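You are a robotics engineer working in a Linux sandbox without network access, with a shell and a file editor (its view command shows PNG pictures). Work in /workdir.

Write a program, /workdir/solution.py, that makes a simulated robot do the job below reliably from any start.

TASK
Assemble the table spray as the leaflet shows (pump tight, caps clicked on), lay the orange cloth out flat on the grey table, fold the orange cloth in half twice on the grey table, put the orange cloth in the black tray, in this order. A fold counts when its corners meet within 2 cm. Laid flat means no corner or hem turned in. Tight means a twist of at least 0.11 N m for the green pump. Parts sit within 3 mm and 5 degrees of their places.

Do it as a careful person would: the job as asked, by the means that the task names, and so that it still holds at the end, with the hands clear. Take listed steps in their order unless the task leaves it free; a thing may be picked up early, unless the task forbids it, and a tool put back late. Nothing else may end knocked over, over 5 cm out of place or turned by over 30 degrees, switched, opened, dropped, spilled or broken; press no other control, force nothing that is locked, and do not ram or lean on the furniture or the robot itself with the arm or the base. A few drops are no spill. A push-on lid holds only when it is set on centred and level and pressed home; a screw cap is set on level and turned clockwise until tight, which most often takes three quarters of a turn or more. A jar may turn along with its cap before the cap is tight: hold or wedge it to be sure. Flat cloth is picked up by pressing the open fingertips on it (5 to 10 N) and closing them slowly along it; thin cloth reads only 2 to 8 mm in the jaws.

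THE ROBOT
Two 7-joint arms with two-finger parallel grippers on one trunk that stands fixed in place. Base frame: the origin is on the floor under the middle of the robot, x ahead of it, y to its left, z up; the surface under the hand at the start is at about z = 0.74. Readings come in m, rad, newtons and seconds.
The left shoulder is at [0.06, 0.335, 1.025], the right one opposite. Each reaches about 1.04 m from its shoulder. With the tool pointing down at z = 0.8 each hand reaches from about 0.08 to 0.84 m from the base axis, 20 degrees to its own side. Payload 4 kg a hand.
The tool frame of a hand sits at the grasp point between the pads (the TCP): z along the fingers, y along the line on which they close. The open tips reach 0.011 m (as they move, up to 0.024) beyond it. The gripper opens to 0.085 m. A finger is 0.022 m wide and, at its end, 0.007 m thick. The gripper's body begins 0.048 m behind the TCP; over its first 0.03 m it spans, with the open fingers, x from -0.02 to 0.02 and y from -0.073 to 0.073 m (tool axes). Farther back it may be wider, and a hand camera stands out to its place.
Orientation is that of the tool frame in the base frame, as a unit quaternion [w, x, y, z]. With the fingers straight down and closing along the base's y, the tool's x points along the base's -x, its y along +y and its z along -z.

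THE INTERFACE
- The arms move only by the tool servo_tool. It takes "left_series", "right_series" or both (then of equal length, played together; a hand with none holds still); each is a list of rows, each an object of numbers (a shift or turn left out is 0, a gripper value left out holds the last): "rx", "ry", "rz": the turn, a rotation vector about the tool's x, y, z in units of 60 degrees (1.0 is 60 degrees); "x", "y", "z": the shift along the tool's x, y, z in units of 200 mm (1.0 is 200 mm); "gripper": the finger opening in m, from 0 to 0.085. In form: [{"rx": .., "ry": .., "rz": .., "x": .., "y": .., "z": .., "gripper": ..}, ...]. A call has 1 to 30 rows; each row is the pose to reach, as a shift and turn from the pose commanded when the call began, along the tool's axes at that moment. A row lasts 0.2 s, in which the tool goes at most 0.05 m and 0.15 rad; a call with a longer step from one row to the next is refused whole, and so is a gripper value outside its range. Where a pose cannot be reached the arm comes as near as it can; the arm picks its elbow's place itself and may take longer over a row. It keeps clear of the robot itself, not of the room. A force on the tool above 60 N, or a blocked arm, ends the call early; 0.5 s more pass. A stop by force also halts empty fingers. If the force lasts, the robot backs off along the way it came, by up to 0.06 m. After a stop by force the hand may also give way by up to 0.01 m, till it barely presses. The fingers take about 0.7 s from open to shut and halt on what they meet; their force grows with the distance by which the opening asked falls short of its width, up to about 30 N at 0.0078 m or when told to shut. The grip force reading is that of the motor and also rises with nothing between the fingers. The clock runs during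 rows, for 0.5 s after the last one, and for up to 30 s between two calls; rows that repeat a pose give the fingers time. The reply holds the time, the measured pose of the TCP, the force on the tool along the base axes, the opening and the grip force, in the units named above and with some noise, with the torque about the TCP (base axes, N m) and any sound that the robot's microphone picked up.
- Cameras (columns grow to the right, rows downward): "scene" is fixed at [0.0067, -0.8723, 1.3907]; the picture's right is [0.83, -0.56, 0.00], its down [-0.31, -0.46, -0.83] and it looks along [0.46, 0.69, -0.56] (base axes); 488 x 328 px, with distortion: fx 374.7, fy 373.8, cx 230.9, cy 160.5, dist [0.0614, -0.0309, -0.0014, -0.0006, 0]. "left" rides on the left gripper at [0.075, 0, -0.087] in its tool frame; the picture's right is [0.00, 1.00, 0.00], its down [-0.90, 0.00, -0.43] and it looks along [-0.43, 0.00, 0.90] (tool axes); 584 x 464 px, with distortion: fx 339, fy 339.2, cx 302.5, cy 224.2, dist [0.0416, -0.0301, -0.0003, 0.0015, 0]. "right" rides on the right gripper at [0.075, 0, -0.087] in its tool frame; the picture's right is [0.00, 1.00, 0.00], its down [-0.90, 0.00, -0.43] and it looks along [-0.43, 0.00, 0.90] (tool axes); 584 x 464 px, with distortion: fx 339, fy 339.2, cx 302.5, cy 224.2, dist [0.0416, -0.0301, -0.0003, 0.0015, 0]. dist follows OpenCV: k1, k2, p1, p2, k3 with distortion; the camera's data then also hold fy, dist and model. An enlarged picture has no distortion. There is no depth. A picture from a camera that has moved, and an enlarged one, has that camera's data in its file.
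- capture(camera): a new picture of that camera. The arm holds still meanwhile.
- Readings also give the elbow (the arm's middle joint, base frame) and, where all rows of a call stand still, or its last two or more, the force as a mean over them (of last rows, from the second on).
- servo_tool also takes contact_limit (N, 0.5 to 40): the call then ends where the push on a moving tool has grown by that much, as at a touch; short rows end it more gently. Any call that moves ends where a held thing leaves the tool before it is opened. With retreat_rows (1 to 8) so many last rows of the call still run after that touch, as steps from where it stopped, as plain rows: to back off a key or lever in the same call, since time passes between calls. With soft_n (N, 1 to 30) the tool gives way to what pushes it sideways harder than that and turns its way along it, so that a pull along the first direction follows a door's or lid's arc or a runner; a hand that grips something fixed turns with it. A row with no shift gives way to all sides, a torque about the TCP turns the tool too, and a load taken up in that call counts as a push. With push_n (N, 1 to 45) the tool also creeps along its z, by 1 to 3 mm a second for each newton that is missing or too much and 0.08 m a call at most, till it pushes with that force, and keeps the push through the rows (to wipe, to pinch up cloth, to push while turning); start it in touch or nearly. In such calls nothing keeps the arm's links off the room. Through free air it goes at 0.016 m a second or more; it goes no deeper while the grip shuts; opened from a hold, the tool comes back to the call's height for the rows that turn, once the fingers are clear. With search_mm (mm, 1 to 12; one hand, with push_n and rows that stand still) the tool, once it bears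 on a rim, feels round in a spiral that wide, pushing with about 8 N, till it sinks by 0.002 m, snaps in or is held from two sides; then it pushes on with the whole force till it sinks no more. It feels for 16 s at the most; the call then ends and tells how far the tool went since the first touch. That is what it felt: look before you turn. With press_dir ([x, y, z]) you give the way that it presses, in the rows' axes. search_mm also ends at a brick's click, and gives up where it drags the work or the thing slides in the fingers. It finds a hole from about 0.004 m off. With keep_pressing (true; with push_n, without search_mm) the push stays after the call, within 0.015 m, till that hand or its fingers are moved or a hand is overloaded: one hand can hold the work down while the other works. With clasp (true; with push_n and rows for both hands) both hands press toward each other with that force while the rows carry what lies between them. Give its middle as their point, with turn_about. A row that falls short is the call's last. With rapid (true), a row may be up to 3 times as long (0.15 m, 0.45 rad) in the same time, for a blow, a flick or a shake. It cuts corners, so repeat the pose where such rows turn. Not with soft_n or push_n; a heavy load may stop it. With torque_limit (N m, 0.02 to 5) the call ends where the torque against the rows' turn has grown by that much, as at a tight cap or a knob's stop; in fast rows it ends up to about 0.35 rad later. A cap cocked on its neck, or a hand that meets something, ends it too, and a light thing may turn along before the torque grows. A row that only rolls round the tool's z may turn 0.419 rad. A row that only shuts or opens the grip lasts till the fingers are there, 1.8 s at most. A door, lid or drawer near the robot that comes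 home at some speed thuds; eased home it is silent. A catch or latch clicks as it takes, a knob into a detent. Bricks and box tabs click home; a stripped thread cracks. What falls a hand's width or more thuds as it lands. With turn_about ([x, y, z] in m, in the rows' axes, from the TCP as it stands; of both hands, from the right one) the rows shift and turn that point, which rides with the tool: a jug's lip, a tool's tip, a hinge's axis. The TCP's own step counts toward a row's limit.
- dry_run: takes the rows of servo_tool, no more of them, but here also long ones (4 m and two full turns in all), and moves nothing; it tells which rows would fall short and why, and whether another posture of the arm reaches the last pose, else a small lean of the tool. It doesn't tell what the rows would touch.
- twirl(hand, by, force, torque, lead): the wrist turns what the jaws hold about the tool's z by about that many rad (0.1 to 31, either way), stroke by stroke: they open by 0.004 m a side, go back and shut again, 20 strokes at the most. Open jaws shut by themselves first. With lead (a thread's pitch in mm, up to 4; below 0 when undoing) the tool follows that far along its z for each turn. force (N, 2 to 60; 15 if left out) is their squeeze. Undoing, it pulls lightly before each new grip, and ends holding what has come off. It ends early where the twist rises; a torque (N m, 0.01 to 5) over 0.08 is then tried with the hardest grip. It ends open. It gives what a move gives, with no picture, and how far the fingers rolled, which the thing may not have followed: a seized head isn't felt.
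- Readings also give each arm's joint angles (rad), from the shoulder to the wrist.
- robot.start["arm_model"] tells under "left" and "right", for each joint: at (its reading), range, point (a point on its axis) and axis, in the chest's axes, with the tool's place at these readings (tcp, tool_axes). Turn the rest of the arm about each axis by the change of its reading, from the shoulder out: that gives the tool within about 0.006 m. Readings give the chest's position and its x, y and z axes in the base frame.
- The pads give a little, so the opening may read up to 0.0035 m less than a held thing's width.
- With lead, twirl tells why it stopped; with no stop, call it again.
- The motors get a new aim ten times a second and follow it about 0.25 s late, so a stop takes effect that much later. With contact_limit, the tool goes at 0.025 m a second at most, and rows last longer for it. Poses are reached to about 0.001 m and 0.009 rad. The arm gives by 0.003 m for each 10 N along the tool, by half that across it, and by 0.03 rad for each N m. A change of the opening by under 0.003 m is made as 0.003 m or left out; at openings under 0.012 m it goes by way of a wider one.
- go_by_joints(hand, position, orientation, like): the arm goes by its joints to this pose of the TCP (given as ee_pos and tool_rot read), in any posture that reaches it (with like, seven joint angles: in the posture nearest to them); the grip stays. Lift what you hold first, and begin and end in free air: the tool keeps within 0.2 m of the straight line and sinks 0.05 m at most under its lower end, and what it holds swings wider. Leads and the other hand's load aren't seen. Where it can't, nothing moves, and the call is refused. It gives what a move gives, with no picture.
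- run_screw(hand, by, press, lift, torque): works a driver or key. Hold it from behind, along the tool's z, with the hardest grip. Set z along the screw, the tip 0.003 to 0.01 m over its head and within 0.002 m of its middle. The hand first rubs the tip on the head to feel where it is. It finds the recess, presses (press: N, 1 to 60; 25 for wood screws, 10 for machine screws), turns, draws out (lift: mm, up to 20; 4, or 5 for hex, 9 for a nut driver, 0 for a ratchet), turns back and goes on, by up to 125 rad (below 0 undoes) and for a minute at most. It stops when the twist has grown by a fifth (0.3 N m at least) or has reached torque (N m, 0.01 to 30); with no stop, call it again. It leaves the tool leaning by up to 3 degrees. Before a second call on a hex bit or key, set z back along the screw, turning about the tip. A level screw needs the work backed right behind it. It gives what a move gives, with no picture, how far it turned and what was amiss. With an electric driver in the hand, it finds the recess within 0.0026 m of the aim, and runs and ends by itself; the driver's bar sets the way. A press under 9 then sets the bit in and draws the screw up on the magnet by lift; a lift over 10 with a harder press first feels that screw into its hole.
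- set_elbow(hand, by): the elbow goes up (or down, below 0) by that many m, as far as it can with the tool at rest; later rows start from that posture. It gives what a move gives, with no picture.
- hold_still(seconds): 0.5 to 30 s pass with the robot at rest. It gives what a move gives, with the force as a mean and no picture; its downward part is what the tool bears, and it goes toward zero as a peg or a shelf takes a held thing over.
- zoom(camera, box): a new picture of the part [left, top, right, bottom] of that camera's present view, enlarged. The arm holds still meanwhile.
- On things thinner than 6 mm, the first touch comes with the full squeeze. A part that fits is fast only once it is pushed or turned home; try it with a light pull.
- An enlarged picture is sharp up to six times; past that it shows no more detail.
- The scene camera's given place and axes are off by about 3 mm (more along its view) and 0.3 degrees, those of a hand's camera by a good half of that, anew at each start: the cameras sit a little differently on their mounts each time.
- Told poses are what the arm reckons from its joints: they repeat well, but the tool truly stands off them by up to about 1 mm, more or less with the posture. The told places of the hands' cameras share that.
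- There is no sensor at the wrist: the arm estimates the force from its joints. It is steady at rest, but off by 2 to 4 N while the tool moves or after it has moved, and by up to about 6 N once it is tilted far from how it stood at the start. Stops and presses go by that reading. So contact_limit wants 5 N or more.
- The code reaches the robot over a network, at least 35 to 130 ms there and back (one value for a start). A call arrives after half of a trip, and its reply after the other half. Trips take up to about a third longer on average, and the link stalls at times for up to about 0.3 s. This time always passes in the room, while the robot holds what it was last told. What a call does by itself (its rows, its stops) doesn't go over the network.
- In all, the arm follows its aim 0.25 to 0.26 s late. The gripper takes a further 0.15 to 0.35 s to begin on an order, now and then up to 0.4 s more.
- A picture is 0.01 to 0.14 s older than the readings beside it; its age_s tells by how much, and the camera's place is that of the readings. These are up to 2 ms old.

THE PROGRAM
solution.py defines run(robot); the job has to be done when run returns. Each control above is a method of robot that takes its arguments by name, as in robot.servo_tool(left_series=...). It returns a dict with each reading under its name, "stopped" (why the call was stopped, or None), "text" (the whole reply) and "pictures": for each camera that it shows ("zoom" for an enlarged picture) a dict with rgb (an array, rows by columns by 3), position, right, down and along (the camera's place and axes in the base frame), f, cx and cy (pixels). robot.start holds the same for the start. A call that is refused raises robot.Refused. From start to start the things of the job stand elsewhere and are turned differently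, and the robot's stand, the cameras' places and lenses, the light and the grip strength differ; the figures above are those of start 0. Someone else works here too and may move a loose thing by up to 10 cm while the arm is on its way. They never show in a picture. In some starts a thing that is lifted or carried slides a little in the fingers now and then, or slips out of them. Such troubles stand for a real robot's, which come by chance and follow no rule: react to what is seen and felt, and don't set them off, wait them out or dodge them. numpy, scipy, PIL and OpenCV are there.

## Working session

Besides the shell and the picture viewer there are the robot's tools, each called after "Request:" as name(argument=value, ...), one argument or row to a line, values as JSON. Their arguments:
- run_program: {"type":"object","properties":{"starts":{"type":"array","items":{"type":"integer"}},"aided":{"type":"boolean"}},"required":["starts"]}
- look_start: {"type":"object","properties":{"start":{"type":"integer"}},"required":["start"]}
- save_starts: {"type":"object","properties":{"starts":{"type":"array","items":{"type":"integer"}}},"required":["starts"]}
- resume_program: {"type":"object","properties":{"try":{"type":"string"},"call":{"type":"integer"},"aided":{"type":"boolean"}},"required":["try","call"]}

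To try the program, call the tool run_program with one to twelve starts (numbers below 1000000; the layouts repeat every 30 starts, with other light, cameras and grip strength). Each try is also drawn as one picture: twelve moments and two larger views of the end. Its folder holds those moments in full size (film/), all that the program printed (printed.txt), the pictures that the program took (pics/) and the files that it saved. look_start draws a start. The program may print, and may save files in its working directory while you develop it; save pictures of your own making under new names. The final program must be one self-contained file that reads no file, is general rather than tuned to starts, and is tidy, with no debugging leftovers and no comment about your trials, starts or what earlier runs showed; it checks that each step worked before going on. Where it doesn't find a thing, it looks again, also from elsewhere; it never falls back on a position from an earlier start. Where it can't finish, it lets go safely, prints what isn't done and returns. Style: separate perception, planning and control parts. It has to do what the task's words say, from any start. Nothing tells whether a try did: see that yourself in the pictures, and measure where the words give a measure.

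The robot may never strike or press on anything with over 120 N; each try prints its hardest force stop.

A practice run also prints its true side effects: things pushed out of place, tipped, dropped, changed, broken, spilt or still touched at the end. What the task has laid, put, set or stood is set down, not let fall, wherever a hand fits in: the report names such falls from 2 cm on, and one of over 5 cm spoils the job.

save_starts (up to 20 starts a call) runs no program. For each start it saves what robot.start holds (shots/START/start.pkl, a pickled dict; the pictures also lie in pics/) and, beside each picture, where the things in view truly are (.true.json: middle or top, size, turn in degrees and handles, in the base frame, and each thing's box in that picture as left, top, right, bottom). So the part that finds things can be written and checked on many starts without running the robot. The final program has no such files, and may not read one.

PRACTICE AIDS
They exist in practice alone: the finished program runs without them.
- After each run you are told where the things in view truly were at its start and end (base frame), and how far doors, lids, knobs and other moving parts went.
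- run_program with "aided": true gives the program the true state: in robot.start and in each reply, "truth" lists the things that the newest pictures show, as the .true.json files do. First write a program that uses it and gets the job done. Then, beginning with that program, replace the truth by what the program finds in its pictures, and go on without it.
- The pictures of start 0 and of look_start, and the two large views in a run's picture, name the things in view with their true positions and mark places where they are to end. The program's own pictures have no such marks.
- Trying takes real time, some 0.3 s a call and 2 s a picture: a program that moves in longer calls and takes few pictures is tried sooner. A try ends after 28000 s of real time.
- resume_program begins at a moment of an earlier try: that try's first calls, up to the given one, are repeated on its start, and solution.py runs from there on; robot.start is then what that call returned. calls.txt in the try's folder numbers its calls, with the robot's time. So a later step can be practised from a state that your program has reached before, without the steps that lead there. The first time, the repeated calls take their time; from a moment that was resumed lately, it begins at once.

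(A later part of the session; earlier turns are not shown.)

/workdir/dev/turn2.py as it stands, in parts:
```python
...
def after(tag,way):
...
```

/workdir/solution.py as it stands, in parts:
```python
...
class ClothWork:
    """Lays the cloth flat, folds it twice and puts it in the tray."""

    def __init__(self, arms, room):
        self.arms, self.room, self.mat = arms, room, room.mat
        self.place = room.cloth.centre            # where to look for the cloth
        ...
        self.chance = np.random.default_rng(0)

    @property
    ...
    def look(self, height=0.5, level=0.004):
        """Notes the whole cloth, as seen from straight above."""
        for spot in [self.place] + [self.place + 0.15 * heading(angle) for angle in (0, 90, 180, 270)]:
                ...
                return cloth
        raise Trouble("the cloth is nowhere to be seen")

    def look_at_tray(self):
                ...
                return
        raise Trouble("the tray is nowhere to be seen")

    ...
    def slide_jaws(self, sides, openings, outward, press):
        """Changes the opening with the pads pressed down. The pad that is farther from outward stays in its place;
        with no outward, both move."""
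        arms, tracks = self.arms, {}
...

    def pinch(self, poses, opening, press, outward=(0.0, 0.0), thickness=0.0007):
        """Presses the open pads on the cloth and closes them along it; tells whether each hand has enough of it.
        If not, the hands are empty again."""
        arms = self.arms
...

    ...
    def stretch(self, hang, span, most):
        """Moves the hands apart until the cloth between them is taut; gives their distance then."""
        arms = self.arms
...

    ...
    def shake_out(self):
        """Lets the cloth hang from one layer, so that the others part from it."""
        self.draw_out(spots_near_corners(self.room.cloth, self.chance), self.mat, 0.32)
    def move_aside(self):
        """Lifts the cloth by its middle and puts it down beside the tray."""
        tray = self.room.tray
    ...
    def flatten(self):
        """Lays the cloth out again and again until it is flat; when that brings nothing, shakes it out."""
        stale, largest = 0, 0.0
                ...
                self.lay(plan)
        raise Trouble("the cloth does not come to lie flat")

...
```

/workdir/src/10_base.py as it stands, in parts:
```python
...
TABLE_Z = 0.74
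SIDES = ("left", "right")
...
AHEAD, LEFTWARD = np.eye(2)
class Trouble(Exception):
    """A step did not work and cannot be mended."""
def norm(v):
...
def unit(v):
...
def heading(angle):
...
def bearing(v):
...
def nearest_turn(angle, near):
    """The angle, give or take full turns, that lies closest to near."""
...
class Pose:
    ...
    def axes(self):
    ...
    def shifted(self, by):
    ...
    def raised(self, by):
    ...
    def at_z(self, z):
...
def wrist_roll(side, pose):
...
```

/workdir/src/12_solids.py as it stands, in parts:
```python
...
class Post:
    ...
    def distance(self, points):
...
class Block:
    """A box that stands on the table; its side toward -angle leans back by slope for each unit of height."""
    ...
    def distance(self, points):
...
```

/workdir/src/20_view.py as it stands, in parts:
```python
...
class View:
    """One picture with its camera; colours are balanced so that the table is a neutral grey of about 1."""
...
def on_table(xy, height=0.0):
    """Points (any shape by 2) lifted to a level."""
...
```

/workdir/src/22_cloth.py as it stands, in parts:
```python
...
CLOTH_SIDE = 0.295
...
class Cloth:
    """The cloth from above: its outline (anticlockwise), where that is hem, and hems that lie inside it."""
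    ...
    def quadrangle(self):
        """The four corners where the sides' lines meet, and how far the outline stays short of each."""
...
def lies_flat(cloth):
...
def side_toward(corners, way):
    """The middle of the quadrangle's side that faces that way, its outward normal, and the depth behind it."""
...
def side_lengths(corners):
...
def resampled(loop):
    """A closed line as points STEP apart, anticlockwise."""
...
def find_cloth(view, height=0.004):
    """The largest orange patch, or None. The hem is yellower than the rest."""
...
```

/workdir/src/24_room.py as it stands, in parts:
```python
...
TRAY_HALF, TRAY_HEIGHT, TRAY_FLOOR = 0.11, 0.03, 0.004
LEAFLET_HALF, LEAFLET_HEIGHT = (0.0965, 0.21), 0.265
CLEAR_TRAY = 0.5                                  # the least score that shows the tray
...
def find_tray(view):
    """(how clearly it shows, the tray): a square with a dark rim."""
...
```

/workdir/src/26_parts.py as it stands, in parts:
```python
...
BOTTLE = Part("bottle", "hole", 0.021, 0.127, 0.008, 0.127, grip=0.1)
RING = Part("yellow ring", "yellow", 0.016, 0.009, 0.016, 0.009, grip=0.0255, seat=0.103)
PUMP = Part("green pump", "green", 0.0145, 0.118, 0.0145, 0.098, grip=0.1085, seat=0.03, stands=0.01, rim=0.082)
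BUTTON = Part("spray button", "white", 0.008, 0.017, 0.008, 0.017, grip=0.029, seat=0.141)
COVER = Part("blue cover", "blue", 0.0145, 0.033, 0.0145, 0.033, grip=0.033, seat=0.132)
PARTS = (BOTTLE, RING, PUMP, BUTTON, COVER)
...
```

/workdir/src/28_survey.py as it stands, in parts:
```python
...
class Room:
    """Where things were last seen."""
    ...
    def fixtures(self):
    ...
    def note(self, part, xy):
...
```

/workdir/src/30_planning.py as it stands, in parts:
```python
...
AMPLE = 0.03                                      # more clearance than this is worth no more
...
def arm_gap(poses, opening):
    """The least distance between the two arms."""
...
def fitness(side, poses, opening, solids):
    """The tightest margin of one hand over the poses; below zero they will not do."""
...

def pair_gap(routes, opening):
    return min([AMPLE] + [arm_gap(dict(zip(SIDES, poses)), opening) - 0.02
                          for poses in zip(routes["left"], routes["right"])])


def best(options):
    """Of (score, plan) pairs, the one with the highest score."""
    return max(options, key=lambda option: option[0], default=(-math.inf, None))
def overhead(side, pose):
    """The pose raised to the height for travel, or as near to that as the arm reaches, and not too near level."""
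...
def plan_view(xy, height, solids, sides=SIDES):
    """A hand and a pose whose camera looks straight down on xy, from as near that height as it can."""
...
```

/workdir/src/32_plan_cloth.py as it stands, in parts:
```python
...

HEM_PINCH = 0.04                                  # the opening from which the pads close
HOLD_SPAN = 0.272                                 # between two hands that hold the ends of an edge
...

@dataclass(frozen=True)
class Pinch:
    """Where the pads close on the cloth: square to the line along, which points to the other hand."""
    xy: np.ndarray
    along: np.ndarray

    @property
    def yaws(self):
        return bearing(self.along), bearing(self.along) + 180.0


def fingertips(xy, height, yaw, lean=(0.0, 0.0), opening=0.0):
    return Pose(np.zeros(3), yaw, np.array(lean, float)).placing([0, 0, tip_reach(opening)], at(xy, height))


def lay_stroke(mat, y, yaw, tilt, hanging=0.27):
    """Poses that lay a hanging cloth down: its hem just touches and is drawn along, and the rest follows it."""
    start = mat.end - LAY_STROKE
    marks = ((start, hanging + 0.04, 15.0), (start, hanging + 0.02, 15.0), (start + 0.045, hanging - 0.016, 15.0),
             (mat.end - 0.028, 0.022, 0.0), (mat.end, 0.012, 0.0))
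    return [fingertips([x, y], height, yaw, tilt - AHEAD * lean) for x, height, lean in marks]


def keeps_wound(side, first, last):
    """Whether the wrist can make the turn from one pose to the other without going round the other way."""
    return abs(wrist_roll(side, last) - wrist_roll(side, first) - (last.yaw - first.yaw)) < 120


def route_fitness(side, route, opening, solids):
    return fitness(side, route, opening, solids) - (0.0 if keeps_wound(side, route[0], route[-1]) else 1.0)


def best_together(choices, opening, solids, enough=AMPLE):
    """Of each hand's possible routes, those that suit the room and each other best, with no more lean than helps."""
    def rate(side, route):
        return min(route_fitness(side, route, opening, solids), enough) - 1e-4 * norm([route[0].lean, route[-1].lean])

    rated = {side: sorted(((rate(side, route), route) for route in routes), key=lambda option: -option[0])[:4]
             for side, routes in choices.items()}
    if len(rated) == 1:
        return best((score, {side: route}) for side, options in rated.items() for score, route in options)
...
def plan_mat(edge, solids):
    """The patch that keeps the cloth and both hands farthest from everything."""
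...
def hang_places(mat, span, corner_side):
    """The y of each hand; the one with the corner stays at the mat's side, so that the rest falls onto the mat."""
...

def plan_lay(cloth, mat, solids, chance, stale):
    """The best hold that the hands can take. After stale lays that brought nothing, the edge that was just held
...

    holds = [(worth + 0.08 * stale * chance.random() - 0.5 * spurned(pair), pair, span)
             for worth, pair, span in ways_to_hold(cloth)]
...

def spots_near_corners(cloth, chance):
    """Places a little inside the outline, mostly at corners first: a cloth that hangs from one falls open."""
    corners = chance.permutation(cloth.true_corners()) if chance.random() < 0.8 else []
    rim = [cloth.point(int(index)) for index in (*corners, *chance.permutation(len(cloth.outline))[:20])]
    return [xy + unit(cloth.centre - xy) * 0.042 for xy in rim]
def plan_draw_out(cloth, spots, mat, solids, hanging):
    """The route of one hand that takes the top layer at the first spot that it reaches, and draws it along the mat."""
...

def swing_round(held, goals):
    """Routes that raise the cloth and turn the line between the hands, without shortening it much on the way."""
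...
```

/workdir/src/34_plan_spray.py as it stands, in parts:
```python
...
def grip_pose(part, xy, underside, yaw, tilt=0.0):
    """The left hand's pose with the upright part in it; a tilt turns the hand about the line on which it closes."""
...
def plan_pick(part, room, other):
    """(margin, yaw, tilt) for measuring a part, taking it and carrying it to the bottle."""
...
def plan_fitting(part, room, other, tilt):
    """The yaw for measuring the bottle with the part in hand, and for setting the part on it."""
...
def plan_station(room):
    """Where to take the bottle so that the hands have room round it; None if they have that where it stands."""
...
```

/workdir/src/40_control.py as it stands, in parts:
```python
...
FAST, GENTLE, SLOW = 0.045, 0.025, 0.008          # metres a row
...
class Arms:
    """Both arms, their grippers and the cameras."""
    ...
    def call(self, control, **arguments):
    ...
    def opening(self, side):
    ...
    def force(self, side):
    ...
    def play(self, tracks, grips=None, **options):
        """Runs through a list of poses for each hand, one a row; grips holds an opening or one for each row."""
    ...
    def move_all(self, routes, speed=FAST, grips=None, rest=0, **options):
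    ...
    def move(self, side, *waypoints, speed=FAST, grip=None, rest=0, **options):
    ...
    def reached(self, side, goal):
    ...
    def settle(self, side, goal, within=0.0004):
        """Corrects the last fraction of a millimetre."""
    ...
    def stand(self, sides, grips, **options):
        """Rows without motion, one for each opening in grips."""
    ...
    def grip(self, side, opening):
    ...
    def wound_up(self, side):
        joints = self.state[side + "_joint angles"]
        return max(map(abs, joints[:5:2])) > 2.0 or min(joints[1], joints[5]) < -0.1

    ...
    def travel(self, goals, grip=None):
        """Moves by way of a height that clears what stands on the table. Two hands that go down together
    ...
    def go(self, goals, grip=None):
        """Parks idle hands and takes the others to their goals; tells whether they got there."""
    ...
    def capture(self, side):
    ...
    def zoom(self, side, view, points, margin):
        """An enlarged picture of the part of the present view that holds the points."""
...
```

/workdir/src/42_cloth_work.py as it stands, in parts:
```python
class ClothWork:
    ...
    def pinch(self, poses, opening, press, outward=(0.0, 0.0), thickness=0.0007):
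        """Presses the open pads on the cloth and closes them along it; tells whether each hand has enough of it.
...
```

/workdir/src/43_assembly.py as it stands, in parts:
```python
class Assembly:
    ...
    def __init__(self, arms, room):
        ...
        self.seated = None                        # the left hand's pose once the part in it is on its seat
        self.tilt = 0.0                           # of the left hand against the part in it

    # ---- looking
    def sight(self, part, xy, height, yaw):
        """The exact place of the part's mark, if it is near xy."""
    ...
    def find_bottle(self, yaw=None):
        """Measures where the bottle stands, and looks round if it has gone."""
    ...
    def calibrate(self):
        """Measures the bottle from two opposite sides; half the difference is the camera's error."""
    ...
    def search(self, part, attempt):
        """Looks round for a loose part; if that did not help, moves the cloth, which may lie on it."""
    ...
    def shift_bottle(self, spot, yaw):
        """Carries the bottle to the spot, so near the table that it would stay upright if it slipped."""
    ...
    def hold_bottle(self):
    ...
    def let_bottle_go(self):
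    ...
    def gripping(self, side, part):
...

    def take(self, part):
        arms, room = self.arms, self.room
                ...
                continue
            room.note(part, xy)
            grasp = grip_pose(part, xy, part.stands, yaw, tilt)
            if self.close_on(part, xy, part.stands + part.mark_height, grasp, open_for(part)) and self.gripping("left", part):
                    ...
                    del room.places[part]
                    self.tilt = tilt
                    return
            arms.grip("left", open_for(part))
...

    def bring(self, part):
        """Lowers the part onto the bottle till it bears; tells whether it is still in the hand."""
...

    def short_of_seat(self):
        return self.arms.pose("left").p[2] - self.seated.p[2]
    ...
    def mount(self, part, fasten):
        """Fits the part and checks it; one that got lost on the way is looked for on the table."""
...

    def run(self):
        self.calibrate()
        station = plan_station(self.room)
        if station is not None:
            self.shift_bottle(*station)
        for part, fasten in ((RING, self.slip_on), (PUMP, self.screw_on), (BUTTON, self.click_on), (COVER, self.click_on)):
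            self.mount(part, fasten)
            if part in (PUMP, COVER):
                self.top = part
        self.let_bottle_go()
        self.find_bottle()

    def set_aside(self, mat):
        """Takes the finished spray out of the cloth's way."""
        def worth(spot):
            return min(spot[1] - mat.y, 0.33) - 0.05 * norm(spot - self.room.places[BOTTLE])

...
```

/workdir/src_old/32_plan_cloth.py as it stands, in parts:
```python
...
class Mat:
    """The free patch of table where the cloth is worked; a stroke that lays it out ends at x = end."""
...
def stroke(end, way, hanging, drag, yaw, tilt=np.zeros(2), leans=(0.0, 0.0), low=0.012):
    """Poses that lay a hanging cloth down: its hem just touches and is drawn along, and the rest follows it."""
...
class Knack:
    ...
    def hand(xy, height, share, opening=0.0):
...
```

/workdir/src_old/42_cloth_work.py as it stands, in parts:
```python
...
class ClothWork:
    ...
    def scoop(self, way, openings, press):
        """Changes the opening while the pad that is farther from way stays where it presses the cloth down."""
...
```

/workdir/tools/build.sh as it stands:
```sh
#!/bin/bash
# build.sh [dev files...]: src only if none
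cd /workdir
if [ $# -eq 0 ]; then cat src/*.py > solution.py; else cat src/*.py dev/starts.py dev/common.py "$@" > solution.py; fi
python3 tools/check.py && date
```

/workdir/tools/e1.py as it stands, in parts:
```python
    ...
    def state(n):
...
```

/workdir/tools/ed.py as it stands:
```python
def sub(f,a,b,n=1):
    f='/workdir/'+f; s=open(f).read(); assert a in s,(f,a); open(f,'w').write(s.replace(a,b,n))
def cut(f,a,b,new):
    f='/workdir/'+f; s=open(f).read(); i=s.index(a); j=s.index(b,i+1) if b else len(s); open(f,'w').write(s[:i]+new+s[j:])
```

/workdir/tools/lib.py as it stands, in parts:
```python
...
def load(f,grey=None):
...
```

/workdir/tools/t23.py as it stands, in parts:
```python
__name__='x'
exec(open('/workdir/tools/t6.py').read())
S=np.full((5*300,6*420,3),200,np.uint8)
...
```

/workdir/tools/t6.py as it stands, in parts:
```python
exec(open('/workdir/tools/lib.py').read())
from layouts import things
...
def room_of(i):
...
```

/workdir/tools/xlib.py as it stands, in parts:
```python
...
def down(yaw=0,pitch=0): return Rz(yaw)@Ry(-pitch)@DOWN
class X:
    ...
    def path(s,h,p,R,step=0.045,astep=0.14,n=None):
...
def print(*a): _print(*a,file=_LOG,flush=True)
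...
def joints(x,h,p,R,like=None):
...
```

```bash
cd /workdir && cp -r src src_v2 && cat > /tmp/e.py <<'EOF'
import sys; sys.path.insert(0,'/workdir/tools')
from ed import *
# ---------------- planning
f='src/30_planning.py'
cut(f,'def pair_gap','def best(','''def pair_gap(routes, opening):
    """The margin between the arms on their routes, and above where these begin."""
    left, right = ([overhead(side, routes[side][0]), *routes[side]] for side in SIDES)
    return min([AMPLE] + [arm_gap(dict(zip(SIDES, poses)), opening) - 0.02 for poses in zip(left, right)])


''')
f='src/32_plan_cloth.py'
cut(f,'HEM_PINCH =','@dataclass','''HEM_PINCH, RIDGE_PINCH = 0.04, 0.055              # the openings from which the pads close
HOLD_SPAN = 0.272                                 # between two hands that hold the ends of an edge
LAY_STROKE, RIDGE_STROKE = 0.32, 0.184            # how far the hands go while they lay the cloth down
RIDGE_HANG = 0.125                                # the length of the halves below the fingertips that hold a ridge


''')
cut(f,'def lay_stroke','def keeps_wound','''def stroke(end, way, length, hanging, yaw, tilt=np.zeros(2), lean=0.0):
    """Poses that lay a hanging cloth down: its hem just touches and is drawn along, and the rest follows it."""
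    marks = ((length, hanging + 0.04, lean), (length, hanging + 0.02, lean), (length - 0.045, hanging - 0.016, lean),
             (0.028, 0.022, 0.0), (0.0, 0.012, 0.0))
    return [fingertips(end - way * back, height, yaw, tilt - way * lean) for back, height, lean in marks]


def lay_stroke(mat, y, yaw, tilt, hanging=0.27):
    return stroke(np.array([mat.end, y]), AHEAD, LAY_STROKE, hanging, yaw, tilt, 15.0)


''')
cut(f,'def plan_lay','    holds = [(worth + 0.08','''def plan_lay(cloth, mat, solids, chance, stale, failed):
    """The best hold that the hands can take. Places where a pinch has failed are spurned; after stale lays that
    brought nothing, so is the edge that was just held, and chance has a say."""
    def spurned(pair):
        return (stale > 0 and min(pinch.xy[0] for pinch in pair) > mat.end - 0.06
                or sum(any(norm(pinch.xy - xy) < 0.025 for xy in failed) for pinch in pair) == 2)

''')
s=open('/workdir/'+f).read(); i=s.index('def swing_round'); swing=s[i:]; s=s[:i]
s=s.replace('def spots_near_corners',swing.rstrip()+'\n\n\ndef spots_near_corners'); open('/workdir/'+f,'w').write(s)
cut(f,'@dataclass(frozen=True)\nclass Knack',None,'''@dataclass(frozen=True)
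class Scoop:
    """How the cloth is taken by an edge: the inner pad presses it down and stays, the outer one comes to it."""
    opening: float
    outside: float                                # how far beyond the edge the outer pad comes down
    lean: float                                   # of the fingers, so that both pads bear
    flap: float = 0.0                             # how far the edge comes to lie beyond the pads, once turned over
    thickness: float = 0.0045                     # the least that the jaws read when they have every layer
    press: float = 8.0
    arc: float = 0.36

    @property
    def bite(self):
        return self.opening - self.outside - 0.004

    def start(self, edge, outward, yaw):
        return fingertips(edge - outward * (self.opening / 2 - self.outside), 0.0, yaw, -outward * self.lean, self.opening)


END_SCOOP = Scoop(opening=0.044, outside=0.004, lean=4.0, flap=0.037)
SPINE_SCOOP = Scoop(opening=0.04, outside=0.006, lean=6.0)


def rectangle(middle, depth, width):
    return middle + np.array([(1, 1), (-1, 1), (-1, -1), (1, -1)]) * (depth / 2, width / 2)


def plan_first_fold(corners, mat, tray, solids):
    """(margin, (way, routes)): both hands pinch up a ridge across the middle, lift the cloth by it and lay it down
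    with the crease facing way, where there is room for all that follows."""
    ends = [side_toward(corners, way)[0] for way in (LEFTWARD, -LEFTWARD)]
    across = unit(ends[0] - ends[1])

    def route(sign, way, spot, twist):
        offset = sign * (norm(ends[0] - ends[1]) / 2 - 0.016)
        first, yaw = np.mean(ends, axis=0) + across * offset - way * 0.0025, bearing(across) + twist
        return [fingertips(first, 0.0, yaw, opening=RIDGE_PINCH), fingertips(first, 0.03, yaw),
                fingertips(first, RIDGE_HANG + 0.04, yaw),
                *stroke(spot + way * 0.055 + LEFTWARD * offset, way, RIDGE_STROKE, RIDGE_HANG, nearest_turn(90.0 + twist, yaw))]

    def rate(way, shift):
        spot, half = mat.centre + AHEAD * shift, CLOTH_SIDE / 2
        margin, routes = best_together({side: [route(sign, way, spot, twist) for twist in (0.0, 180.0)]
                                        for side, sign in zip(SIDES, (1, -1))}, RIDGE_PINCH, solids)
        second = plan_second_fold(rectangle(spot, half, CLOTH_SIDE), solids, END_SCOOP)[0]
        stowing = plan_stow(rectangle(spot + LEFTWARD * half / 2, half, half), -LEFTWARD, tray, solids, SPINE_SCOOP)[0]
        worth = min(margin, second, stowing, 0.004) + 0.05 * min(margin, second, stowing, 0.02) - 0.01 * abs(shift)
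        return worth, (margin, (way, routes))

    return best(rate(way, shift) for way in (AHEAD, -AHEAD) for shift in (0.0, 0.04, -0.04))[1]


def plan_second_fold(corners, solids, scoop):
    """(margin, (outward, routes)): one hand takes the middle of the strip's right end, which faces outward, and
    turns it over in an arch onto the left end."""
    (edge, outward, _), (goal, onward, _) = side_toward(corners, -LEFTWARD), side_toward(corners, LEFTWARD)
    first, last = edge - outward * scoop.bite, goal - onward * scoop.flap
    turn = nearest_turn(bearing(-onward) - bearing(outward), 0.0)

    def route(yaw, lean):
        poses = [scoop.start(edge, outward, yaw)]
        for phase in np.linspace(0.0, math.pi, 11)[1:]:
            share = (1 - math.cos(phase)) / 4 + phase / (2 * math.pi)
            height = scoop.arc * norm(last - first) * math.sin(phase) + 0.014 * share
            poses.append(fingertips(first + (last - first) * share, height, yaw + turn * share,
                                    -outward * (scoop.lean + (lean - scoop.lean) * share)))
        return poses

    routes = [route(bearing(outward) + twist, lean) for twist in (90.0, -90.0) for lean in (0.0, 6.0, 12.0)]
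    margin, chosen = best(best_together({side: routes}, scoop.opening, solids, 0.02) for side in SIDES[::-1])
    return margin, (outward, chosen)


def plan_stow(corners, spine_way, tray, solids, scoop):
    """(margin, (way, route)) for the right hand, which takes the folded cloth by its spine and draws it over the tray's
    rim, the rest trailing behind, until it lies in the middle."""
    spine, outward, depth = side_toward(corners, spine_way)

    def rate(way, twist):
        held, end = spine - outward * scoop.bite, tray.xy + way * (depth / 2 - scoop.bite + 0.004)
        yaw = bearing(outward) + twist
        route = [scoop.start(spine, outward, yaw), fingertips(held, 0.03, yaw), fingertips(held + outward * 0.01, 0.07, yaw)]
        route += [fingertips(end - way * back, height, nearest_turn(bearing(way) + twist, yaw))
                  for back, height in ((0.16, 0.07), (0.1, 0.07), (0.05, 0.07), (0.012, 0.02), (0.0, 0.012))]
        opened = route[-1].shifted(np.r_[way * scoop.opening / 2, -0.008])
        margin = min(route_fitness("right", route, 0.0, solids), fitness("right", [route[0], opened], scoop.opening, solids))
        worth = min(margin, 0.004) + 0.002 * way @ unit(tray.xy - spine) - 1e-5 * abs(wrist_roll("right", route[0]))
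        return worth, (margin, (way, route))

    ways = [heading(tray.angle + turn) for turn in (0, 90, 180, 270)]
    return best(rate(way, twist) for way in sorted(ways, key=lambda way: -way @ outward)[:2] for twist in (90.0, -90.0))[1]
''')
sub('src/40_control.py',"or min(joints[1], joints[5]) < -0.1","or joints[5] < -0.1")
EOF
python3 /tmp/e.py && cat > tools/t12.py <<'EOF'
__name__='x'
exec(open('/workdir/tools/t6.py').read())
import time
for i in range(30):
    room=room_of(i)
    if room is None: print(i,'-'); continue
    S=room.fixtures(); t=time.time(); mat=plan_mat(room.edge,S); c=mat.centre; S[1]=replace(S[1],hollow=True)
    sq=np.array([(x, y) for x in np.linspace(-1, 1, 7) for y in np.linspace(-1, 1, 7)]) * CLOTH_SIDE / 2
    s=f"{i:2d} e{room.edge:.2f} c{np.round(c,2)} room {[round(1000*float(x.distance(on_table(c+sq,0.005)).min())) for x in room.fixtures()]} top {1000*(c[0]-0.1475-room.edge):.0f}"
    m,(way,r)=plan_first_fold(rectangle(c,0.295,0.295),mat,room.tray,S); c2=(r['left'][-1].p[:2]+r['right'][-1].p[:2])/2-way*0.055
    s+=f" || {way[0]} {c2[0]-c[0]:+.2f} f1 {m*1000:+.0f}"
    m,(o,r)=plan_second_fold(rectangle(c2,0.147,0.295),S,END_SCOOP); s+=f" f2 {m*1000:+.0f} {list(r)[0][0]} {[round(norm(x[-1].lean)) for x in r.values()]}"
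    m,(w,r)=plan_stow(rectangle(c2+LEFTWARD*0.074,0.147,0.147),-LEFTWARD,room.tray,S,SPINE_SCOOP); s+=f" st {m*1000:+.0f} {bearing(w):.0f} to {bearing(r[3].p-r[2].p):.0f}/{norm(r[3].p-r[2].p):.2f}"
    print(s,'%.1f'%(time.time()-t))
EOF
python3 tools/t12.py
```

```text
 0 e0.18 c[ 0.42 -0.12] room [79, 54, 54] top 97 || 1.0 +0.00 f1 +18 f2 +20 r [0] st +4 -102 to -96/0.24 1.8
 1 e0.28 c[0.49 0.02] room [107, 43, 38] top 62 || 1.0 +0.00 f1 +30 f2 +20 r [0] st +4 -68 to -85/0.25 1.8
 2 e0.23 c[ 0.44 -0.01] room [52, 54, 57] top 62 || 1.0 +0.00 f1 +17 f2 +14 r [0] st +4 -109 to -76/0.26 1.8
 3 e0.18 c[0.39 0.02] room [91, 78, 77] top 67 || 1.0 +0.00 f1 +30 f2 +20 r [0] st +4 -127 to -84/0.31 1.8
 4 e0.28 c[0.47 0.06] room [56, 181, 30] top 47 || 1.0 +0.00 f1 +30 f2 +20 r [0] st +4 -106 to -83/0.38 1.8
 5 e0.18 c[0.39 0.06] room [49, 55, 175] top 67 || 1.0 +0.00 f1 +30 f2 +10 r [0] st +4 -110 to -71/0.27 1.8
 6 e0.18 c[0.41 0.05] room [72, 29, 30] top 82 || 1.0 +0.00 f1 +0 f2 +11 r [12] st +4 -106 to -91/0.22 1.8
 7 e0.23 c[0.42 0.09] room [29, 38, 137] top 47 || 1.0 +0.00 f1 +30 f2 +12 r [0] st +4 -103 to -87/0.23 1.8
 8 e0.33 c[ 0.52 -0.13] room [56, 63, 136] top 47 || 1.0 +0.00 f1 +30 f2 +14 r [0] st +4 -104 to -66/0.28 1.8
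 9 e0.18 c[0.39 0.06] room [26, 38, 83] top 67 || 1.0 -0.04 f1 +27 f2 +20 r [0] st +4 -36 to -91/0.29 1.8
10 e0.23 c[0.44 0.  ] room [92, 80, 98] top 62 || 1.0 +0.00 f1 +30 f2 +20 r [0] st +4 -35 to -87/0.34 1.8
11 e0.23 c[0.44 0.12] room [49, 80, 76] top 62 || 1.0 +0.00 f1 +30 f2 +20 r [0] st +4 -78 to -106/0.28 1.8
12 e0.33 c[0.52 0.17] room [46, 162, 57] top 47 || 1.0 +0.00 f1 +30 f2 +20 l [0] st +4 -85 to -89/0.34 1.8
13 e0.18 c[0.39 0.06] room [57, 67, 93] top 67 || 1.0 +0.00 f1 +30 f2 +20 r [0] st +4 -98 to -100/0.25 1.8
14 e0.28 c[0.46 0.05] room [19, 89, 52] top 32 || 1.0 +0.00 f1 +30 f2 +20 r [0] st +4 -92 to -87/0.26 1.8
15 e0.23 c[0.44 0.08] room [99, 77, 100] top 62 || 1.0 +0.00 f1 +30 f2 +20 r [0] st +4 -58 to -83/0.30 1.8
16 e0.23 c[0.44 0.14] room [50, 123, 62] top 62 || 1.0 +0.00 f1 +22 f2 +20 r [0] st +4 -83 to -90/0.30 1.8
17 e0.33 c[0.58 0.  ] room [27, 19, 30] top 107 || 1.0 -0.04 f1 +11 f2 +10 r [0] st +4 -75 to -76/0.22 1.8
18 e0.23 c[ 0.44 -0.09] room [59, 70, 69] top 62 || 1.0 +0.00 f1 +30 f2 +14 r [0] st +4 -99 to -71/0.26 1.8
19 -
20 e0.28 c[ 0.53 -0.03] room [41, 28, 39] top 107 || 1.0 +0.04 f1 +17 f2 +18 r [0] st +4 -91 to -128/0.25 1.8
21 e0.33 c[0.54 0.08] room [43, 43, 62] top 62 || 1.0 +0.00 f1 +30 f2 +8 r [0] st +4 -102 to -79/0.23 1.8
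22 e0.28 c[0.49 0.11] room [78, 73, 77] top 62 || 1.0 +0.00 f1 +30 f2 +20 r [0] st +4 -97 to -91/0.25 1.7
23 e0.18 c[0.38 0.08] room [29, 36, 97] top 52 || 1.0 +0.00 f1 +30 f2 +14 r [0] st +4 -103 to -96/0.22 1.7
24 e0.23 c[0.44 0.09] room [66, 156, 68] top 62 || 1.0 +0.00 f1 +30 f2 +20 r [0] st +4 -112 to -77/0.37 1.7
25 e0.38 c[ 0.59 -0.01] room [43, 41, 61] top 62 || 1.0 +0.04 f1 +30 f2 +6 r [0] st +4 -97 to -89/0.22 1.7
26 e0.28 c[ 0.47 -0.1 ] room [56, 63, 84] top 47 || 1.0 +0.00 f1 +30 f2 +17 r [0] st +4 -73 to -104/0.27 1.7
27 e0.18 c[ 0.39 -0.07] room [58, 58, 92] top 67 || 1.0 +0.00 f1 +30 f2 +14 r [0] st +4 -94 to -90/0.23 1.7
28 e0.38 c[ 0.59 -0.03] room [43, 44, 48] top 62 || 1.0 +0.00 f1 +7 f2 +19 r [6] st +4 -69 to -78/0.25 1.7
29 e0.28 c[ 0.5  -0.03] room [82, 35, 45] top 77 || -1.0 -0.04 f1 +4 f2 +4 r [0] st +4 -69 to -101/0.24 1.7
```

```bash
cd /workdir && cat > src/42_cloth_work.py <<'EOF'
class ClothWork:
    """Lays the cloth flat, folds it twice and puts it in the tray."""

    def __init__(self, arms, room):
        self.arms, self.room, self.mat = arms, room, room.mat
        self.place = room.cloth.centre            # where to look for the cloth
        self.spine = -LEFTWARD                    # the way that the second fold's crease faces
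        self.chance = np.random.default_rng(0)

    @property
    def solids(self):
        return [replace(solid, hollow=True) if solid is self.room.tray else solid for solid in self.room.solids()]

    @property
    def corners(self):
        return self.room.cloth.quadrangle()[0]

    # ---- looking

    def look(self, height=0.5, level=0.004):
        """Notes the whole cloth, as seen from straight above."""
        for spot in [self.place] + [self.place + 0.15 * heading(angle) for angle in (0, 90, 180, 270)]:
            for _ in range(3):
                side, pose = plan_view(spot, height, self.solids)
                self.arms.go({side: pose}, 0.085)
                view = self.arms.capture(side)
                cloth = find_cloth(view, level)
                if cloth is None:
                    break
                if cloth.whole and norm(cloth.centre - spot) < 0.05:
                    close = find_cloth(self.arms.zoom(side, view, on_table(cloth.outline), 14), level)
                    cloth = close if close is not None and close.whole else cloth
                    break
                spot, height = cloth.centre, height if cloth.whole else 0.55
            if cloth is not None:
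                self.place, self.room.cloth = cloth.centre, cloth
                return cloth
        raise Trouble("the cloth is nowhere to be seen")

    def look_at_tray(self):
        for spot in [self.room.tray.xy + shift for shift in ((0.0, 0.0), (0.05, -0.08), (0.05, 0.08))]:
            self.arms.go({"right": plan_view(spot, 0.44, self.solids, ["right"])[1]}, 0.085)
            clearness, tray = find_tray(self.arms.capture("right"))
            if clearness > CLEAR_TRAY:
                self.room.tray = tray
                return
        raise Trouble("the tray is nowhere to be seen")

    # ---- taking hold and letting go

    def slide_jaws(self, sides, openings, outward, press):
        """Changes the opening with the pads pressed down. The pad that is farther from outward stays in its place;
        with no outward, both move. Tells whether that ran to its end."""
        arms, tracks = self.arms, {}
        for side in sides:
            pose, first = arms.pose(side), max(arms.opening(side), 0.008)
            tracks[side] = [pose.shifted(np.r_[outward, 0.0] * (max(opening, 0.008) - first) / 2) for opening in openings]
        return not arms.play(tracks, dict.fromkeys(sides, openings), push_n=press)["stopped"]

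    def pinch(self, poses, opening, press, outward=(0.0, 0.0), thickness=0.0007):
        """Presses the open pads on the cloth and closes them along it; tells whether each hand has enough of it.
        If not, the hands are empty again."""
        arms = self.arms
        if not arms.go({side: pose.raised(0.05) for side, pose in poses.items()}, opening):
            return False
        arms.move_all({side: [pose.raised(0.01)] for side, pose in poses.items()}, speed=0.012, contact_limit=15)
        if all(arms.reached(side, pose.raised(0.01)) for side, pose in poses.items()):
            arms.stand(poses, [opening] * 7, push_n=press)
            if not self.slide_jaws(poses, [*np.arange(opening, 0.012, -0.004)[1:], 0.0, 0.0, 0.0, 0.0], outward, press):
                arms.stand(poses, [0.0] * 4, push_n=press)
            if all(arms.opening(side) > thickness for side in poses):
                return True
            self.slide_jaws(poses, np.linspace(0.013, opening, 8), outward, 4.0)
        self.let_go(poses, opening)
        return False

    def scoop_up(self, routes, outward, scoop):
        return self.pinch({side: route[0] for side, route in routes.items()}, scoop.opening, scoop.press, outward,
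                          scoop.thickness)

    def let_go(self, sides, opening):
        arms = self.arms
        arms.stand(sides, [opening])
        backed = {side: arms.pose(side).shifted(-0.035 * arms.pose(side).axes[:, 2]) for side in sides}
        arms.move_all({side: [pose, pose.raised(0.06)] for side, pose in backed.items()}, speed=0.015)

    def draw_down(self, routes, speed, opening=0.055):
        """Runs routes that end in a stroke, with a rest for the cloth to hang still, and lets go."""
        self.arms.move_all({side: route[:-4] for side, route in routes.items()}, speed=0.016, rest=2)
        self.arms.move_all({side: route[-4:] for side, route in routes.items()}, speed=speed)
        self.place = np.mean([(route[-1].p + 0.5 * route[-4].p)[:2] / 1.5 for route in routes.values()], axis=0)
        self.let_go(routes, opening)

    # ---- laying it flat

    def stretch(self, hang, span, most):
        """Moves the hands apart until the cloth between them is taut; gives their distance then."""
        arms = self.arms
        for _ in range(3):
            arms.move_all(hang(most), speed=0.004, contact_limit=5)
            line = arms.pose("left").p - arms.pose("right").p
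            span = min(most, span + norm(line) - norm(hang(span)["left"][0].p - hang(span)["right"][0].p))
            if (arms.force("right") - arms.force("left")) @ unit(line) > 3.0 or span > most - 0.004:
                break
        return span - 0.004

    def lay(self, plan):
        """Lifts the cloth by two places, lets it hang and draws it down onto the mat; tells whether it got hold."""
        arms, mat = self.arms, self.mat
        if not self.pinch(plan.pinches, HEM_PINCH, 7.0):
            return False
        held = {side: arms.pose(side) for side in SIDES}
        slack = max(min(norm(held["left"].p[:2] - held["right"].p[:2]), plan.span) - 0.015, 0.11)

        def hang(span):
            return {side: [fingertips([mat.end - LAY_STROKE + 0.08, y + sign * (span - plan.span) / 2], 0.34,
                                      plan.hangs[side].yaw, plan.hangs[side].lean)]
                    for sign, (side, y) in zip((1, -1), hang_places(mat, plan.span, plan.corner_side).items())}

        arms.move_all(swing_round(held, {side: poses[0] for side, poses in hang(slack).items()}), speed=0.03)
        span = self.stretch(hang, slack, min(plan.span + 0.06, 0.29))
        hanging = 0.27 + 0.35 * max(0.0, HOLD_SPAN - span)
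        self.draw_down({side: lay_stroke(mat, y, plan.hangs[side].yaw, plan.hangs[side].lean, hanging)
                        for side, y in hang_places(mat, span, plan.corner_side).items()}, 0.016)
        return True

    def draw_out(self, spots, mat, hanging):
        routes = plan_draw_out(self.room.cloth, spots, mat, self.solids, hanging)
        held = self.pinch({side: route[0] for side, route in routes.items()}, HEM_PINCH, 5.0)
        if held:
            self.draw_down({side: route[1:] for side, route in routes.items()}, 0.02)
        return held

    def shake_out(self):
        """Lets the cloth hang from one layer, so that the others part from it."""
        for _ in range(3):
            if self.draw_out(spots_near_corners(self.room.cloth, self.chance), self.mat, 0.32):
                return
            self.look()

    def move_aside(self):
        """Lifts the cloth by its middle and puts it down beside the tray."""
        tray = self.room.tray
        rim = tray.xy[1] + TRAY_HALF * np.abs(heading(tray.angle)).sum()
        for _ in range(3):
            spots = self.look().outline.mean(axis=0) + self.chance.uniform(-0.002, 0.002, (20, 2)) * np.arange(20)[:, None]
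            if self.draw_out(spots, Mat(self.mat.end - 0.02, rim + 0.07), 0.26):
                break
        self.look()

    def flatten(self):
        """Lays the cloth out again and again until it is flat; when that brings nothing, shakes it out."""
        stale, largest, failed = 0, 0.0, []
        for _ in range(30):
            cloth = self.look()
            if lies_flat(cloth):
                return
            stale, largest = 0 if cloth.area > largest + 0.004 else stale + 1, max(largest, cloth.area)
            plan = plan_lay(cloth, self.mat, self.solids, self.chance, stale, failed) if stale < 3 else None
            if plan is None:
                self.shake_out()
                stale, largest, failed = 0, 0.0, []
            else:
                failed = [] if self.lay(plan) else failed + [pose.p[:2] for pose in plan.pinches.values()]
        raise Trouble("the cloth does not come to lie flat")

    # ---- folding it and putting it away

    def fold_once(self):
        margin, routes = plan_first_fold(self.corners, self.mat, self.room.tray, self.solids)
        if margin > -0.004 and self.pinch({side: route[0] for side, route in routes.items()}, RIDGE_PINCH, 10.0):
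            self.draw_down({side: route[1:] for side, route in routes.items()}, 0.011, 0.03)
        return self.look(0.44, 0.005)

    def fold_again(self):
        margin, (outward, routes) = plan_second_fold(self.corners, self.solids, END_SCOOP)
        if margin > -0.007 and self.scoop_up(routes, outward, END_SCOOP):
            self.arms.move_all({side: route[1:] for side, route in routes.items()}, speed=0.012, rest=1)
            self.let_go(routes, 0.07)
            self.place, self.spine = self.place - outward * CLOTH_SIDE / 4, outward
        return self.look(0.32, 0.01)

    def stow(self):
        arms, scoop = self.arms, SPINE_SCOOP
        margin, (way, route) = plan_stow(self.corners, self.spine, self.room.tray, self.solids, scoop)
        if margin > -0.004 and self.scoop_up({"right": route}, side_toward(self.corners, self.spine)[1], scoop):
            arms.move("right", *route[1:4], speed=0.016)
            arms.move("right", *route[4:], speed=SLOW)
            arms.stand(["right"], [0.0] * 5, push_n=4.0)
            self.slide_jaws(["right"], [*np.arange(0.013, scoop.opening, 0.004), scoop.opening, scoop.opening], way, 4.0)
            self.let_go(["right"], scoop.opening)
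            self.place = self.room.tray.xy
        return self.look(0.32, 0.012)


EOF
cat > /tmp/e.py <<'EOF'
import sys,re; sys.path.insert(0,'/workdir/tools')
from ed import *
f='src/32_plan_cloth.py'
sub(f,'''"""(margin, (way, routes)): both hands pinch up a ridge across the middle, lift the cloth by it and lay it down
    with the crease facing way, where there is room for all that follows."""''','''"""(margin, routes): both hands pinch up a ridge across the middle, lift the cloth by it and lay it down where
    there is room for all that follows."""''')
sub(f,"return worth, (margin, (way, routes))","return worth, (margin, routes)")
f='src/43_assembly.py'
s=open('/workdir/'+f).read(); s=re.sub(r'\n *(log|HOOK)\(.*','',s); open('/workdir/'+f,'w').write(s)
cut(f,'    def take(self, part):','            room.note(part, xy)\n            grasp','''    def choose_attitude(self, part):
        """The yaw and tilt for taking the part; the right hand makes way if that helps."""
        margin, *attitude = plan_pick(part, self.room, self.hold)
        alone = plan_pick(part, self.room, None)
        if margin >= min(0.006, alone[0]):
            return attitude
        self.let_bottle_go()
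        return alone[1:]

    def take(self, part):
        arms, room, misses = self.arms, self.room, 0
        for _ in range(9):
            xy = None
            if part in room.places:
                yaw, tilt = self.choose_attitude(part)
                xy = self.sight(part, room.places[part], part.stands + part.mark_height, yaw)
            if xy is None:
                self.search(part, misses)
                misses += 1
                continue
''')
sub(f,"                    self.tilt = tilt\n","                    self.tilt, self.taken = tilt, grasp\n")
sub(f,"        self.tilt = 0.0                           # of the left hand against the part in it\n","        self.taken = None                         # its pose where it took the part\n        self.tilt = 0.0                           # of the left hand against the part in it\n")
cut(f,'    def bring(self, part):','    def short_of_seat','''    def put_back(self):
        """Sets a part that is still in the left hand down where it was taken."""
        arms = self.arms
        if self.taken is not None and 0.008 < arms.opening("left") < 0.034 and arms.state["left_finger_force"] > 10:
            arms.travel({"left": self.taken.raised(0.1)})
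            arms.move("left", self.taken, speed=SLOW, contact_limit=6)
            arms.grip("left", arms.opening("left") + 0.02)

    def bring(self, part):
        """Lowers the part onto the bottle till it bears; tells whether it is still in the hand."""
        arms, room = self.arms, self.room
        for _ in range(4):
            if self.hold is None:
                self.find_bottle()
                self.hold_bottle()
            yaw = plan_fitting(part, room, self.hold, self.tilt)
            xy = self.find_bottle(yaw)
            if not self.gripping("left", part):
                return False
            if self.hold is not None:
                above = grip_pose(part, xy, room.bottle_height + 0.008, yaw, self.tilt)
                self.seated = grip_pose(part, xy, part.seat, yaw, self.tilt)
                arms.move("left", above.at_z(max(arms.pose("left").p[2], above.p[2])), above, speed=GENTLE)
                arms.settle("left", above, 0.0003)
                if self.gripping("left", part):
                    arms.move("left", self.seated, speed=0.004, contact_limit=6)
                return self.gripping("left", part)
        raise Trouble("the bottle does not stay in the hand")

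''')
cut(f,'    def run(self):','    def set_aside','''    def run(self):
        self.calibrate()
        station = plan_station(self.room)
        if station is not None:
            self.shift_bottle(*station)
        try:
            for part, fasten in ((RING, self.slip_on), (PUMP, self.screw_on), (BUTTON, self.click_on), (COVER, self.click_on)):
                self.mount(part, fasten)
                if part in (PUMP, COVER):
                    self.top = part
        finally:
            self.put_back()
            self.let_bottle_go()
        self.find_bottle()

''')
EOF
python3 /tmp/e.py; sed -i 's/m,(way,r)=plan_first_fold(\(.*\)); c2=/m,r=plan_first_fold(\1); way=unit((r["left"][-1].p-r["left"][-4].p)[:2]); c2=/' tools/t12.py
cat > dev/common.py <<'EOF'

import pickle, time, json, traceback, os
_LOG=open('log.txt','w'); _J=open('data.jsonl','w'); CTX={}
def log(*a): print(*a,file=_LOG,flush=True)
TRUTH={}
np.set_printoptions(precision=4,suppress=True,linewidth=200)
def mm(a): return np.round(np.array(a)*1000).astype(int).tolist()
NM=dict(zip(PARTS,("white mister bottle","yellow neck ring","green pump","spray button","blue cover")))
def corners(): return np.array(TRUTH['orange cloth']['own_corners']) if 'orange cloth' in TRUTH else np.zeros((4,3))
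def rec(**k):
    t=TRUTH.get('orange cloth',{}); print(json.dumps(dict(CTX,n=_N[0],C=corners(),open=t.get('lies_open'),top=t.get('top_z'),**k),default=lambda a:np.asarray(a).tolist()),file=_J,flush=True)
def err1():
    C=corners()[:,:2]; return min(max(norm(C[0]-C[1]),norm(C[2]-C[3])),max(norm(C[0]-C[3]),norm(C[1]-C[2])))
def err2():
    C=corners()[:,:2]; return max(norm(a-b) for a in C for b in C)
_call=Arms.call
_N=[0]
def _logged(self,control,**kw):
    rep=_call(self,control,**kw); _N[0]+=1
    for t in rep.get('truth') or []: TRUTH[t['name']]=t
    if control not in('capture','zoom'):
        sides=[s for s in SIDES if s+'_series' in kw or kw.get('hand')==s]
        opt={k:v for k,v in kw.items() if not k.endswith('series')}
        s=''.join(f" {h[0].upper()} {rep[h+'_ee_pos']} y{self.pose(h).yaw:.0f} l{np.round(self.pose(h).lean)} J{np.round(rep[h+'_joint angles'],1).tolist()} F{rep[h+'_wrist_force']} o{rep[h+'_opening']} g{rep[h+'_finger_force']:.0f}" for h in sides)
        extra={k:v for k,v in rep.items() if not k.startswith(('left_','right_','chest','left joints','right joints')) and k not in('text','truth','pictures','time_s','stopped') and not k.startswith('stopped in')}
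        log(f"  [{_N[0]}] {rep['time_s']} {control[:5]} {opt or ''}{s} {(rep['stopped'] or '').replace('the force on the tool changed by as much as was asked','TOUCH').replace('stopped in row','r').split('; the commanded pose now')[0][:160]} {extra or ''}")
        if CTX.get('stage') in('f1','f2','st'): rec(tag='call',hands={h:[*rep[h+'_ee_pos'],rep[h+'_opening']] for h in sides})
    return rep
Arms.call=_logged
_PIC=[None]; _vinit=View.__init__
def _init(self,p,grey=None): _PIC[0]=p; _vinit(self,p,grey)
View.__init__=_init
def wrap(owner,name,after,before=None):
    G=owner if isinstance(owner,dict) else None
    old=G[name] if G else getattr(owner,name)
    def new(*a,**k):
        if before: before(*a,**k)
        r=old(*a,**k)
        try: after(r,*a,**k)
        except Exception: log('HOOKFAIL',traceback.format_exc())
        return r
    if G: G[name]=new
    else: setattr(owner,name,new)
def _save(kind): return lambda v,*a,**k: pickle.dump((_PIC[0],dict(TRUTH),v.grey),open(f'{_N[0]:03d}_{kind}.pkl','wb'))
wrap(Arms,'capture',_save('cap')); wrap(Arms,'zoom',_save('zoom'))
def _seen(c,W,*a):
    q,g=c.quadrangle(); st=CTX.get('stage','')
    rec(tag='seen'+st,quad=q,gaps=g,area=c.area,hem=c.hem.mean(),seams=len(c.seams),whole=bool(c.whole),spine=W.spine,tray=[*W.room.tray.xy,W.room.tray.angle])
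    log('SEEN',st,'t',W.arms.state['time_s'],'sides',mm(side_lengths(q)),'gaps',mm(g),'area %.4f hem %.2f'%(c.area,c.hem.mean()),len(c.seams),c.whole,'| true',TRUTH.get('orange cloth',{}).get('lies_open'),'err1',mm(err1()),'err2',mm(err2()),'tray',mm(c.centre-W.room.tray.xy))
wrap(ClothWork,'look',_seen)
def _pinched(r,W,poses,*a): jaws=[W.arms.opening(s) for s in poses]; rec(tag='pinched',jaws=jaws,ok=r); log('PINCH',r,mm(jaws))
wrap(ClothWork,'pinch',_pinched)
for _n,_s in (('flatten','lay'),('fold_once','f1'),('fold_again','f2'),('stow','st'),('shake_out','undo'),('move_aside','aside')):
    wrap(ClothWork,_n,(lambda *a:CTX.update(stage='lay')) if _s=='undo' else (lambda *a:None),lambda W,s=_s:(CTX.update(stage=s),log('STAGE',s,W.arms.state['time_s'])))
for _n in ('plan_first_fold','plan_second_fold','plan_stow'):
    wrap(globals(),_n,lambda r,*a,n=_n: CTX.get('stage')==dict(plan_first_fold='f1',plan_second_fold='f2',plan_stow='st')[n] and log('PLAN',n,mm(r[0])))
def HOOK(tag,part,*x):
    t=TRUTH.get(NM[part]); b=TRUTH.get(NM[BOTTLE])
    if t and b: log('HOOK',tag,part.name,*x,'rel',mm(np.array(t['centre'][:2])-b['centre'][:2]),'off',mm(t['foot_top_z'][0]-TABLE_Z-part.seat),'tilt',t['tilt'],'| bottle tilt',b['tilt'])
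    else: log('HOOK',tag,part.name,*x)
wrap(Assembly,'bring',lambda r,A,p:HOOK('bears',p,r)); wrap(Assembly,'gap_below',lambda r,A,p:HOOK('gap',p,r)); wrap(Assembly,'take',lambda r,A,p:log('TOOK',p.name,A.tilt))
wrap(Assembly,'search',lambda r,A,p,k:log('SEARCHED',p.name,k)); wrap(Assembly,'still_there',lambda r,A,s,p,*a:r or log('GONE',s,p.name))
wrap(Arms,'unwind',lambda r,A,s:log('UNWOUND',s))
wrap(globals(),'survey',lambda room,arms:log('ROOM',room.edge,room.leaflet,room.tray,{p.name:x for p,x in room.places.items()}))
wrap(globals(),'plan_mat',lambda m,*a:log('MAT',m))
EOF
cat > dev/fake.py <<'EOF'
def true_room(arms):
    arms.call('capture',camera='scene'); T=TRUTH
    import glob
    for f in sorted(glob.glob('/workdir/runs/0[123]*_start%s/*.pkl'%os.getcwd().split('start')[-1]))[:12]:
        for k,x in pickle.load(open(f,'rb'))[1].items(): T.setdefault(k,x)
    t=T['cloth tray']; e=T['grey table']['top'][0]-0.34
    l=T.get('leaflet',dict(centre=[e+0.5,T['grey table']['top'][1]+0.05],yaw=-90)); r=Room(e,T["grey table"]["top"][1]+0.6,Block(np.array(l['centre'][:2]),l['yaw']+90,LEAFLET_HALF,0.265,0.57),Block(np.array(t['top'][:2]),t['yaw'],(0.11,0.11),0.03))
    c=np.array(T['orange cloth']['corners'])[:,:2]
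    r.cloth=Cloth(resampled(np.vstack([np.linspace(a,b,30) for a,b in zip(c,np.roll(c,-1,0))])),None,None,True)
    for p,n in NM.items():
        if n in T: r.note(p,np.array(T[n]['centre'][:2]))
    r.stand=np.array(T.get('pump stand',T['green pump'])['centre'][:2])
    r.mat=plan_mat(r.edge,r.fixtures())
    return r
EOF
cat > dev/st1.py <<'EOF'
def run(robot):
    arms=Arms(robot); room=true_room(arms); W=ClothWork(arms,room)
    try:
        CTX.update(stage='f1'); W.look(0.44,0.005); W.fold_again(); W.stow()
    except Exception: log('FAILED',traceback.format_exc())
EOF
sed -i 's# dev/starts.py##' tools/build.sh
cat > tools/t34.py <<'EOF'
# layer offsets call by call
import json,sys,numpy as np
mm=lambda a: np.round(np.array(a)*1000).astype(int).tolist()
for d in sys.argv[1:]:
    R=[json.loads(l) for l in open(d+'/data.jsonl')]; print('==',d); last=None
    for r in R:
        if r.get('stage') not in('f2','st'): continue
        C=np.array(r['C']); s=str(mm(C[:,:2]-C[:,:2].mean(0)))+' z'+str(mm(C[:,2]-0.74))
        mx=max(np.linalg.norm((a-b)[:2]) for a in C for b in C)
        if s!=last or r['tag']!='call': print(r['n'],r['stage'],r['tag'],{k[0]:mm(v) for k,v in r.get('hands',{}).items()},mm(C[:,:2].mean(0)),s,mm(mx),mm(r['top']-0.74))
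        last=s
EOF
tools/build.sh dev/fake.py dev/st1.py
```

```text
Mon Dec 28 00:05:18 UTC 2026
```

Request:
resume_program(
  try="023_start60",
  call=75,
  aided=true,
)

```text
start 60: the program ran to its end; ended at 230 s after 19 calls; force stops 0; side effects: none; picture: runs/035_start60/film.png
truly, at the start (base frame, m): white mister bottle middle [0.606, 0.162, 0.803], turned 129.0 degrees; yellow neck ring middle [0.31, 0.251, 0.744], turned -175.0 degrees; green pump middle [0.382, 0.122, 0.809], turned -86.0 degrees; spray button middle [0.574, 0.002, 0.748], turned -99.0 degrees; blue cover middle [0.37, 0.218, 0.756], turned -163.0 degrees; orange cloth middle [0.363, -0.079, 0.756], its own corners [[0.446, -0.025, 0.745], [0.416, -0.119, 0.743], [0.431, -0.186, 0.744], [0.214, -0.052, 0.76]], 33% lying open; grey table top [0.53, -0.11, 0.74], turned -90.0 degrees; cloth tray top [0.375, -0.45, 0.744], turned -102.0 degrees; pump stand middle [0.382, 0.122, 0.786], turned -86.0 degrees; black tray middle [0.375, -0.45, 0.755], turned -102.0 degrees; leaflet middle [0.764, -0.021, 0.873], turned -92.0 degrees
truly, at the end (base frame, m): white mister bottle middle [0.606, 0.162, 0.803], turned 129.0 degrees; yellow neck ring middle [0.31, 0.251, 0.744], turned -175.0 degrees; green pump middle [0.382, 0.122, 0.809], turned -86.0 degrees; spray button middle [0.578, 0.01, 0.748], turned -117.0 degrees; blue cover middle [0.37, 0.218, 0.756], turned -163.0 degrees; orange cloth middle [0.4, -0.118, 0.744], its own corners [[0.328, -0.264, 0.741], [0.337, -0.265, 0.741], [0.336, 0.029, 0.741], [0.329, 0.03, 0.742]], 50% lying open; grey table top [0.53, -0.11, 0.74], turned -90.0 degrees; cloth tray top [0.375, -0.45, 0.744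], turned -102.0 degrees; pump stand middle [0.382, 0.122, 0.786], turned -86.0 degrees; black tray middle [0.375, -0.45, 0.755], turned -102.0 degrees; leaflet middle [0.764, -0.021, 0.873], turned -92.0 degrees
```

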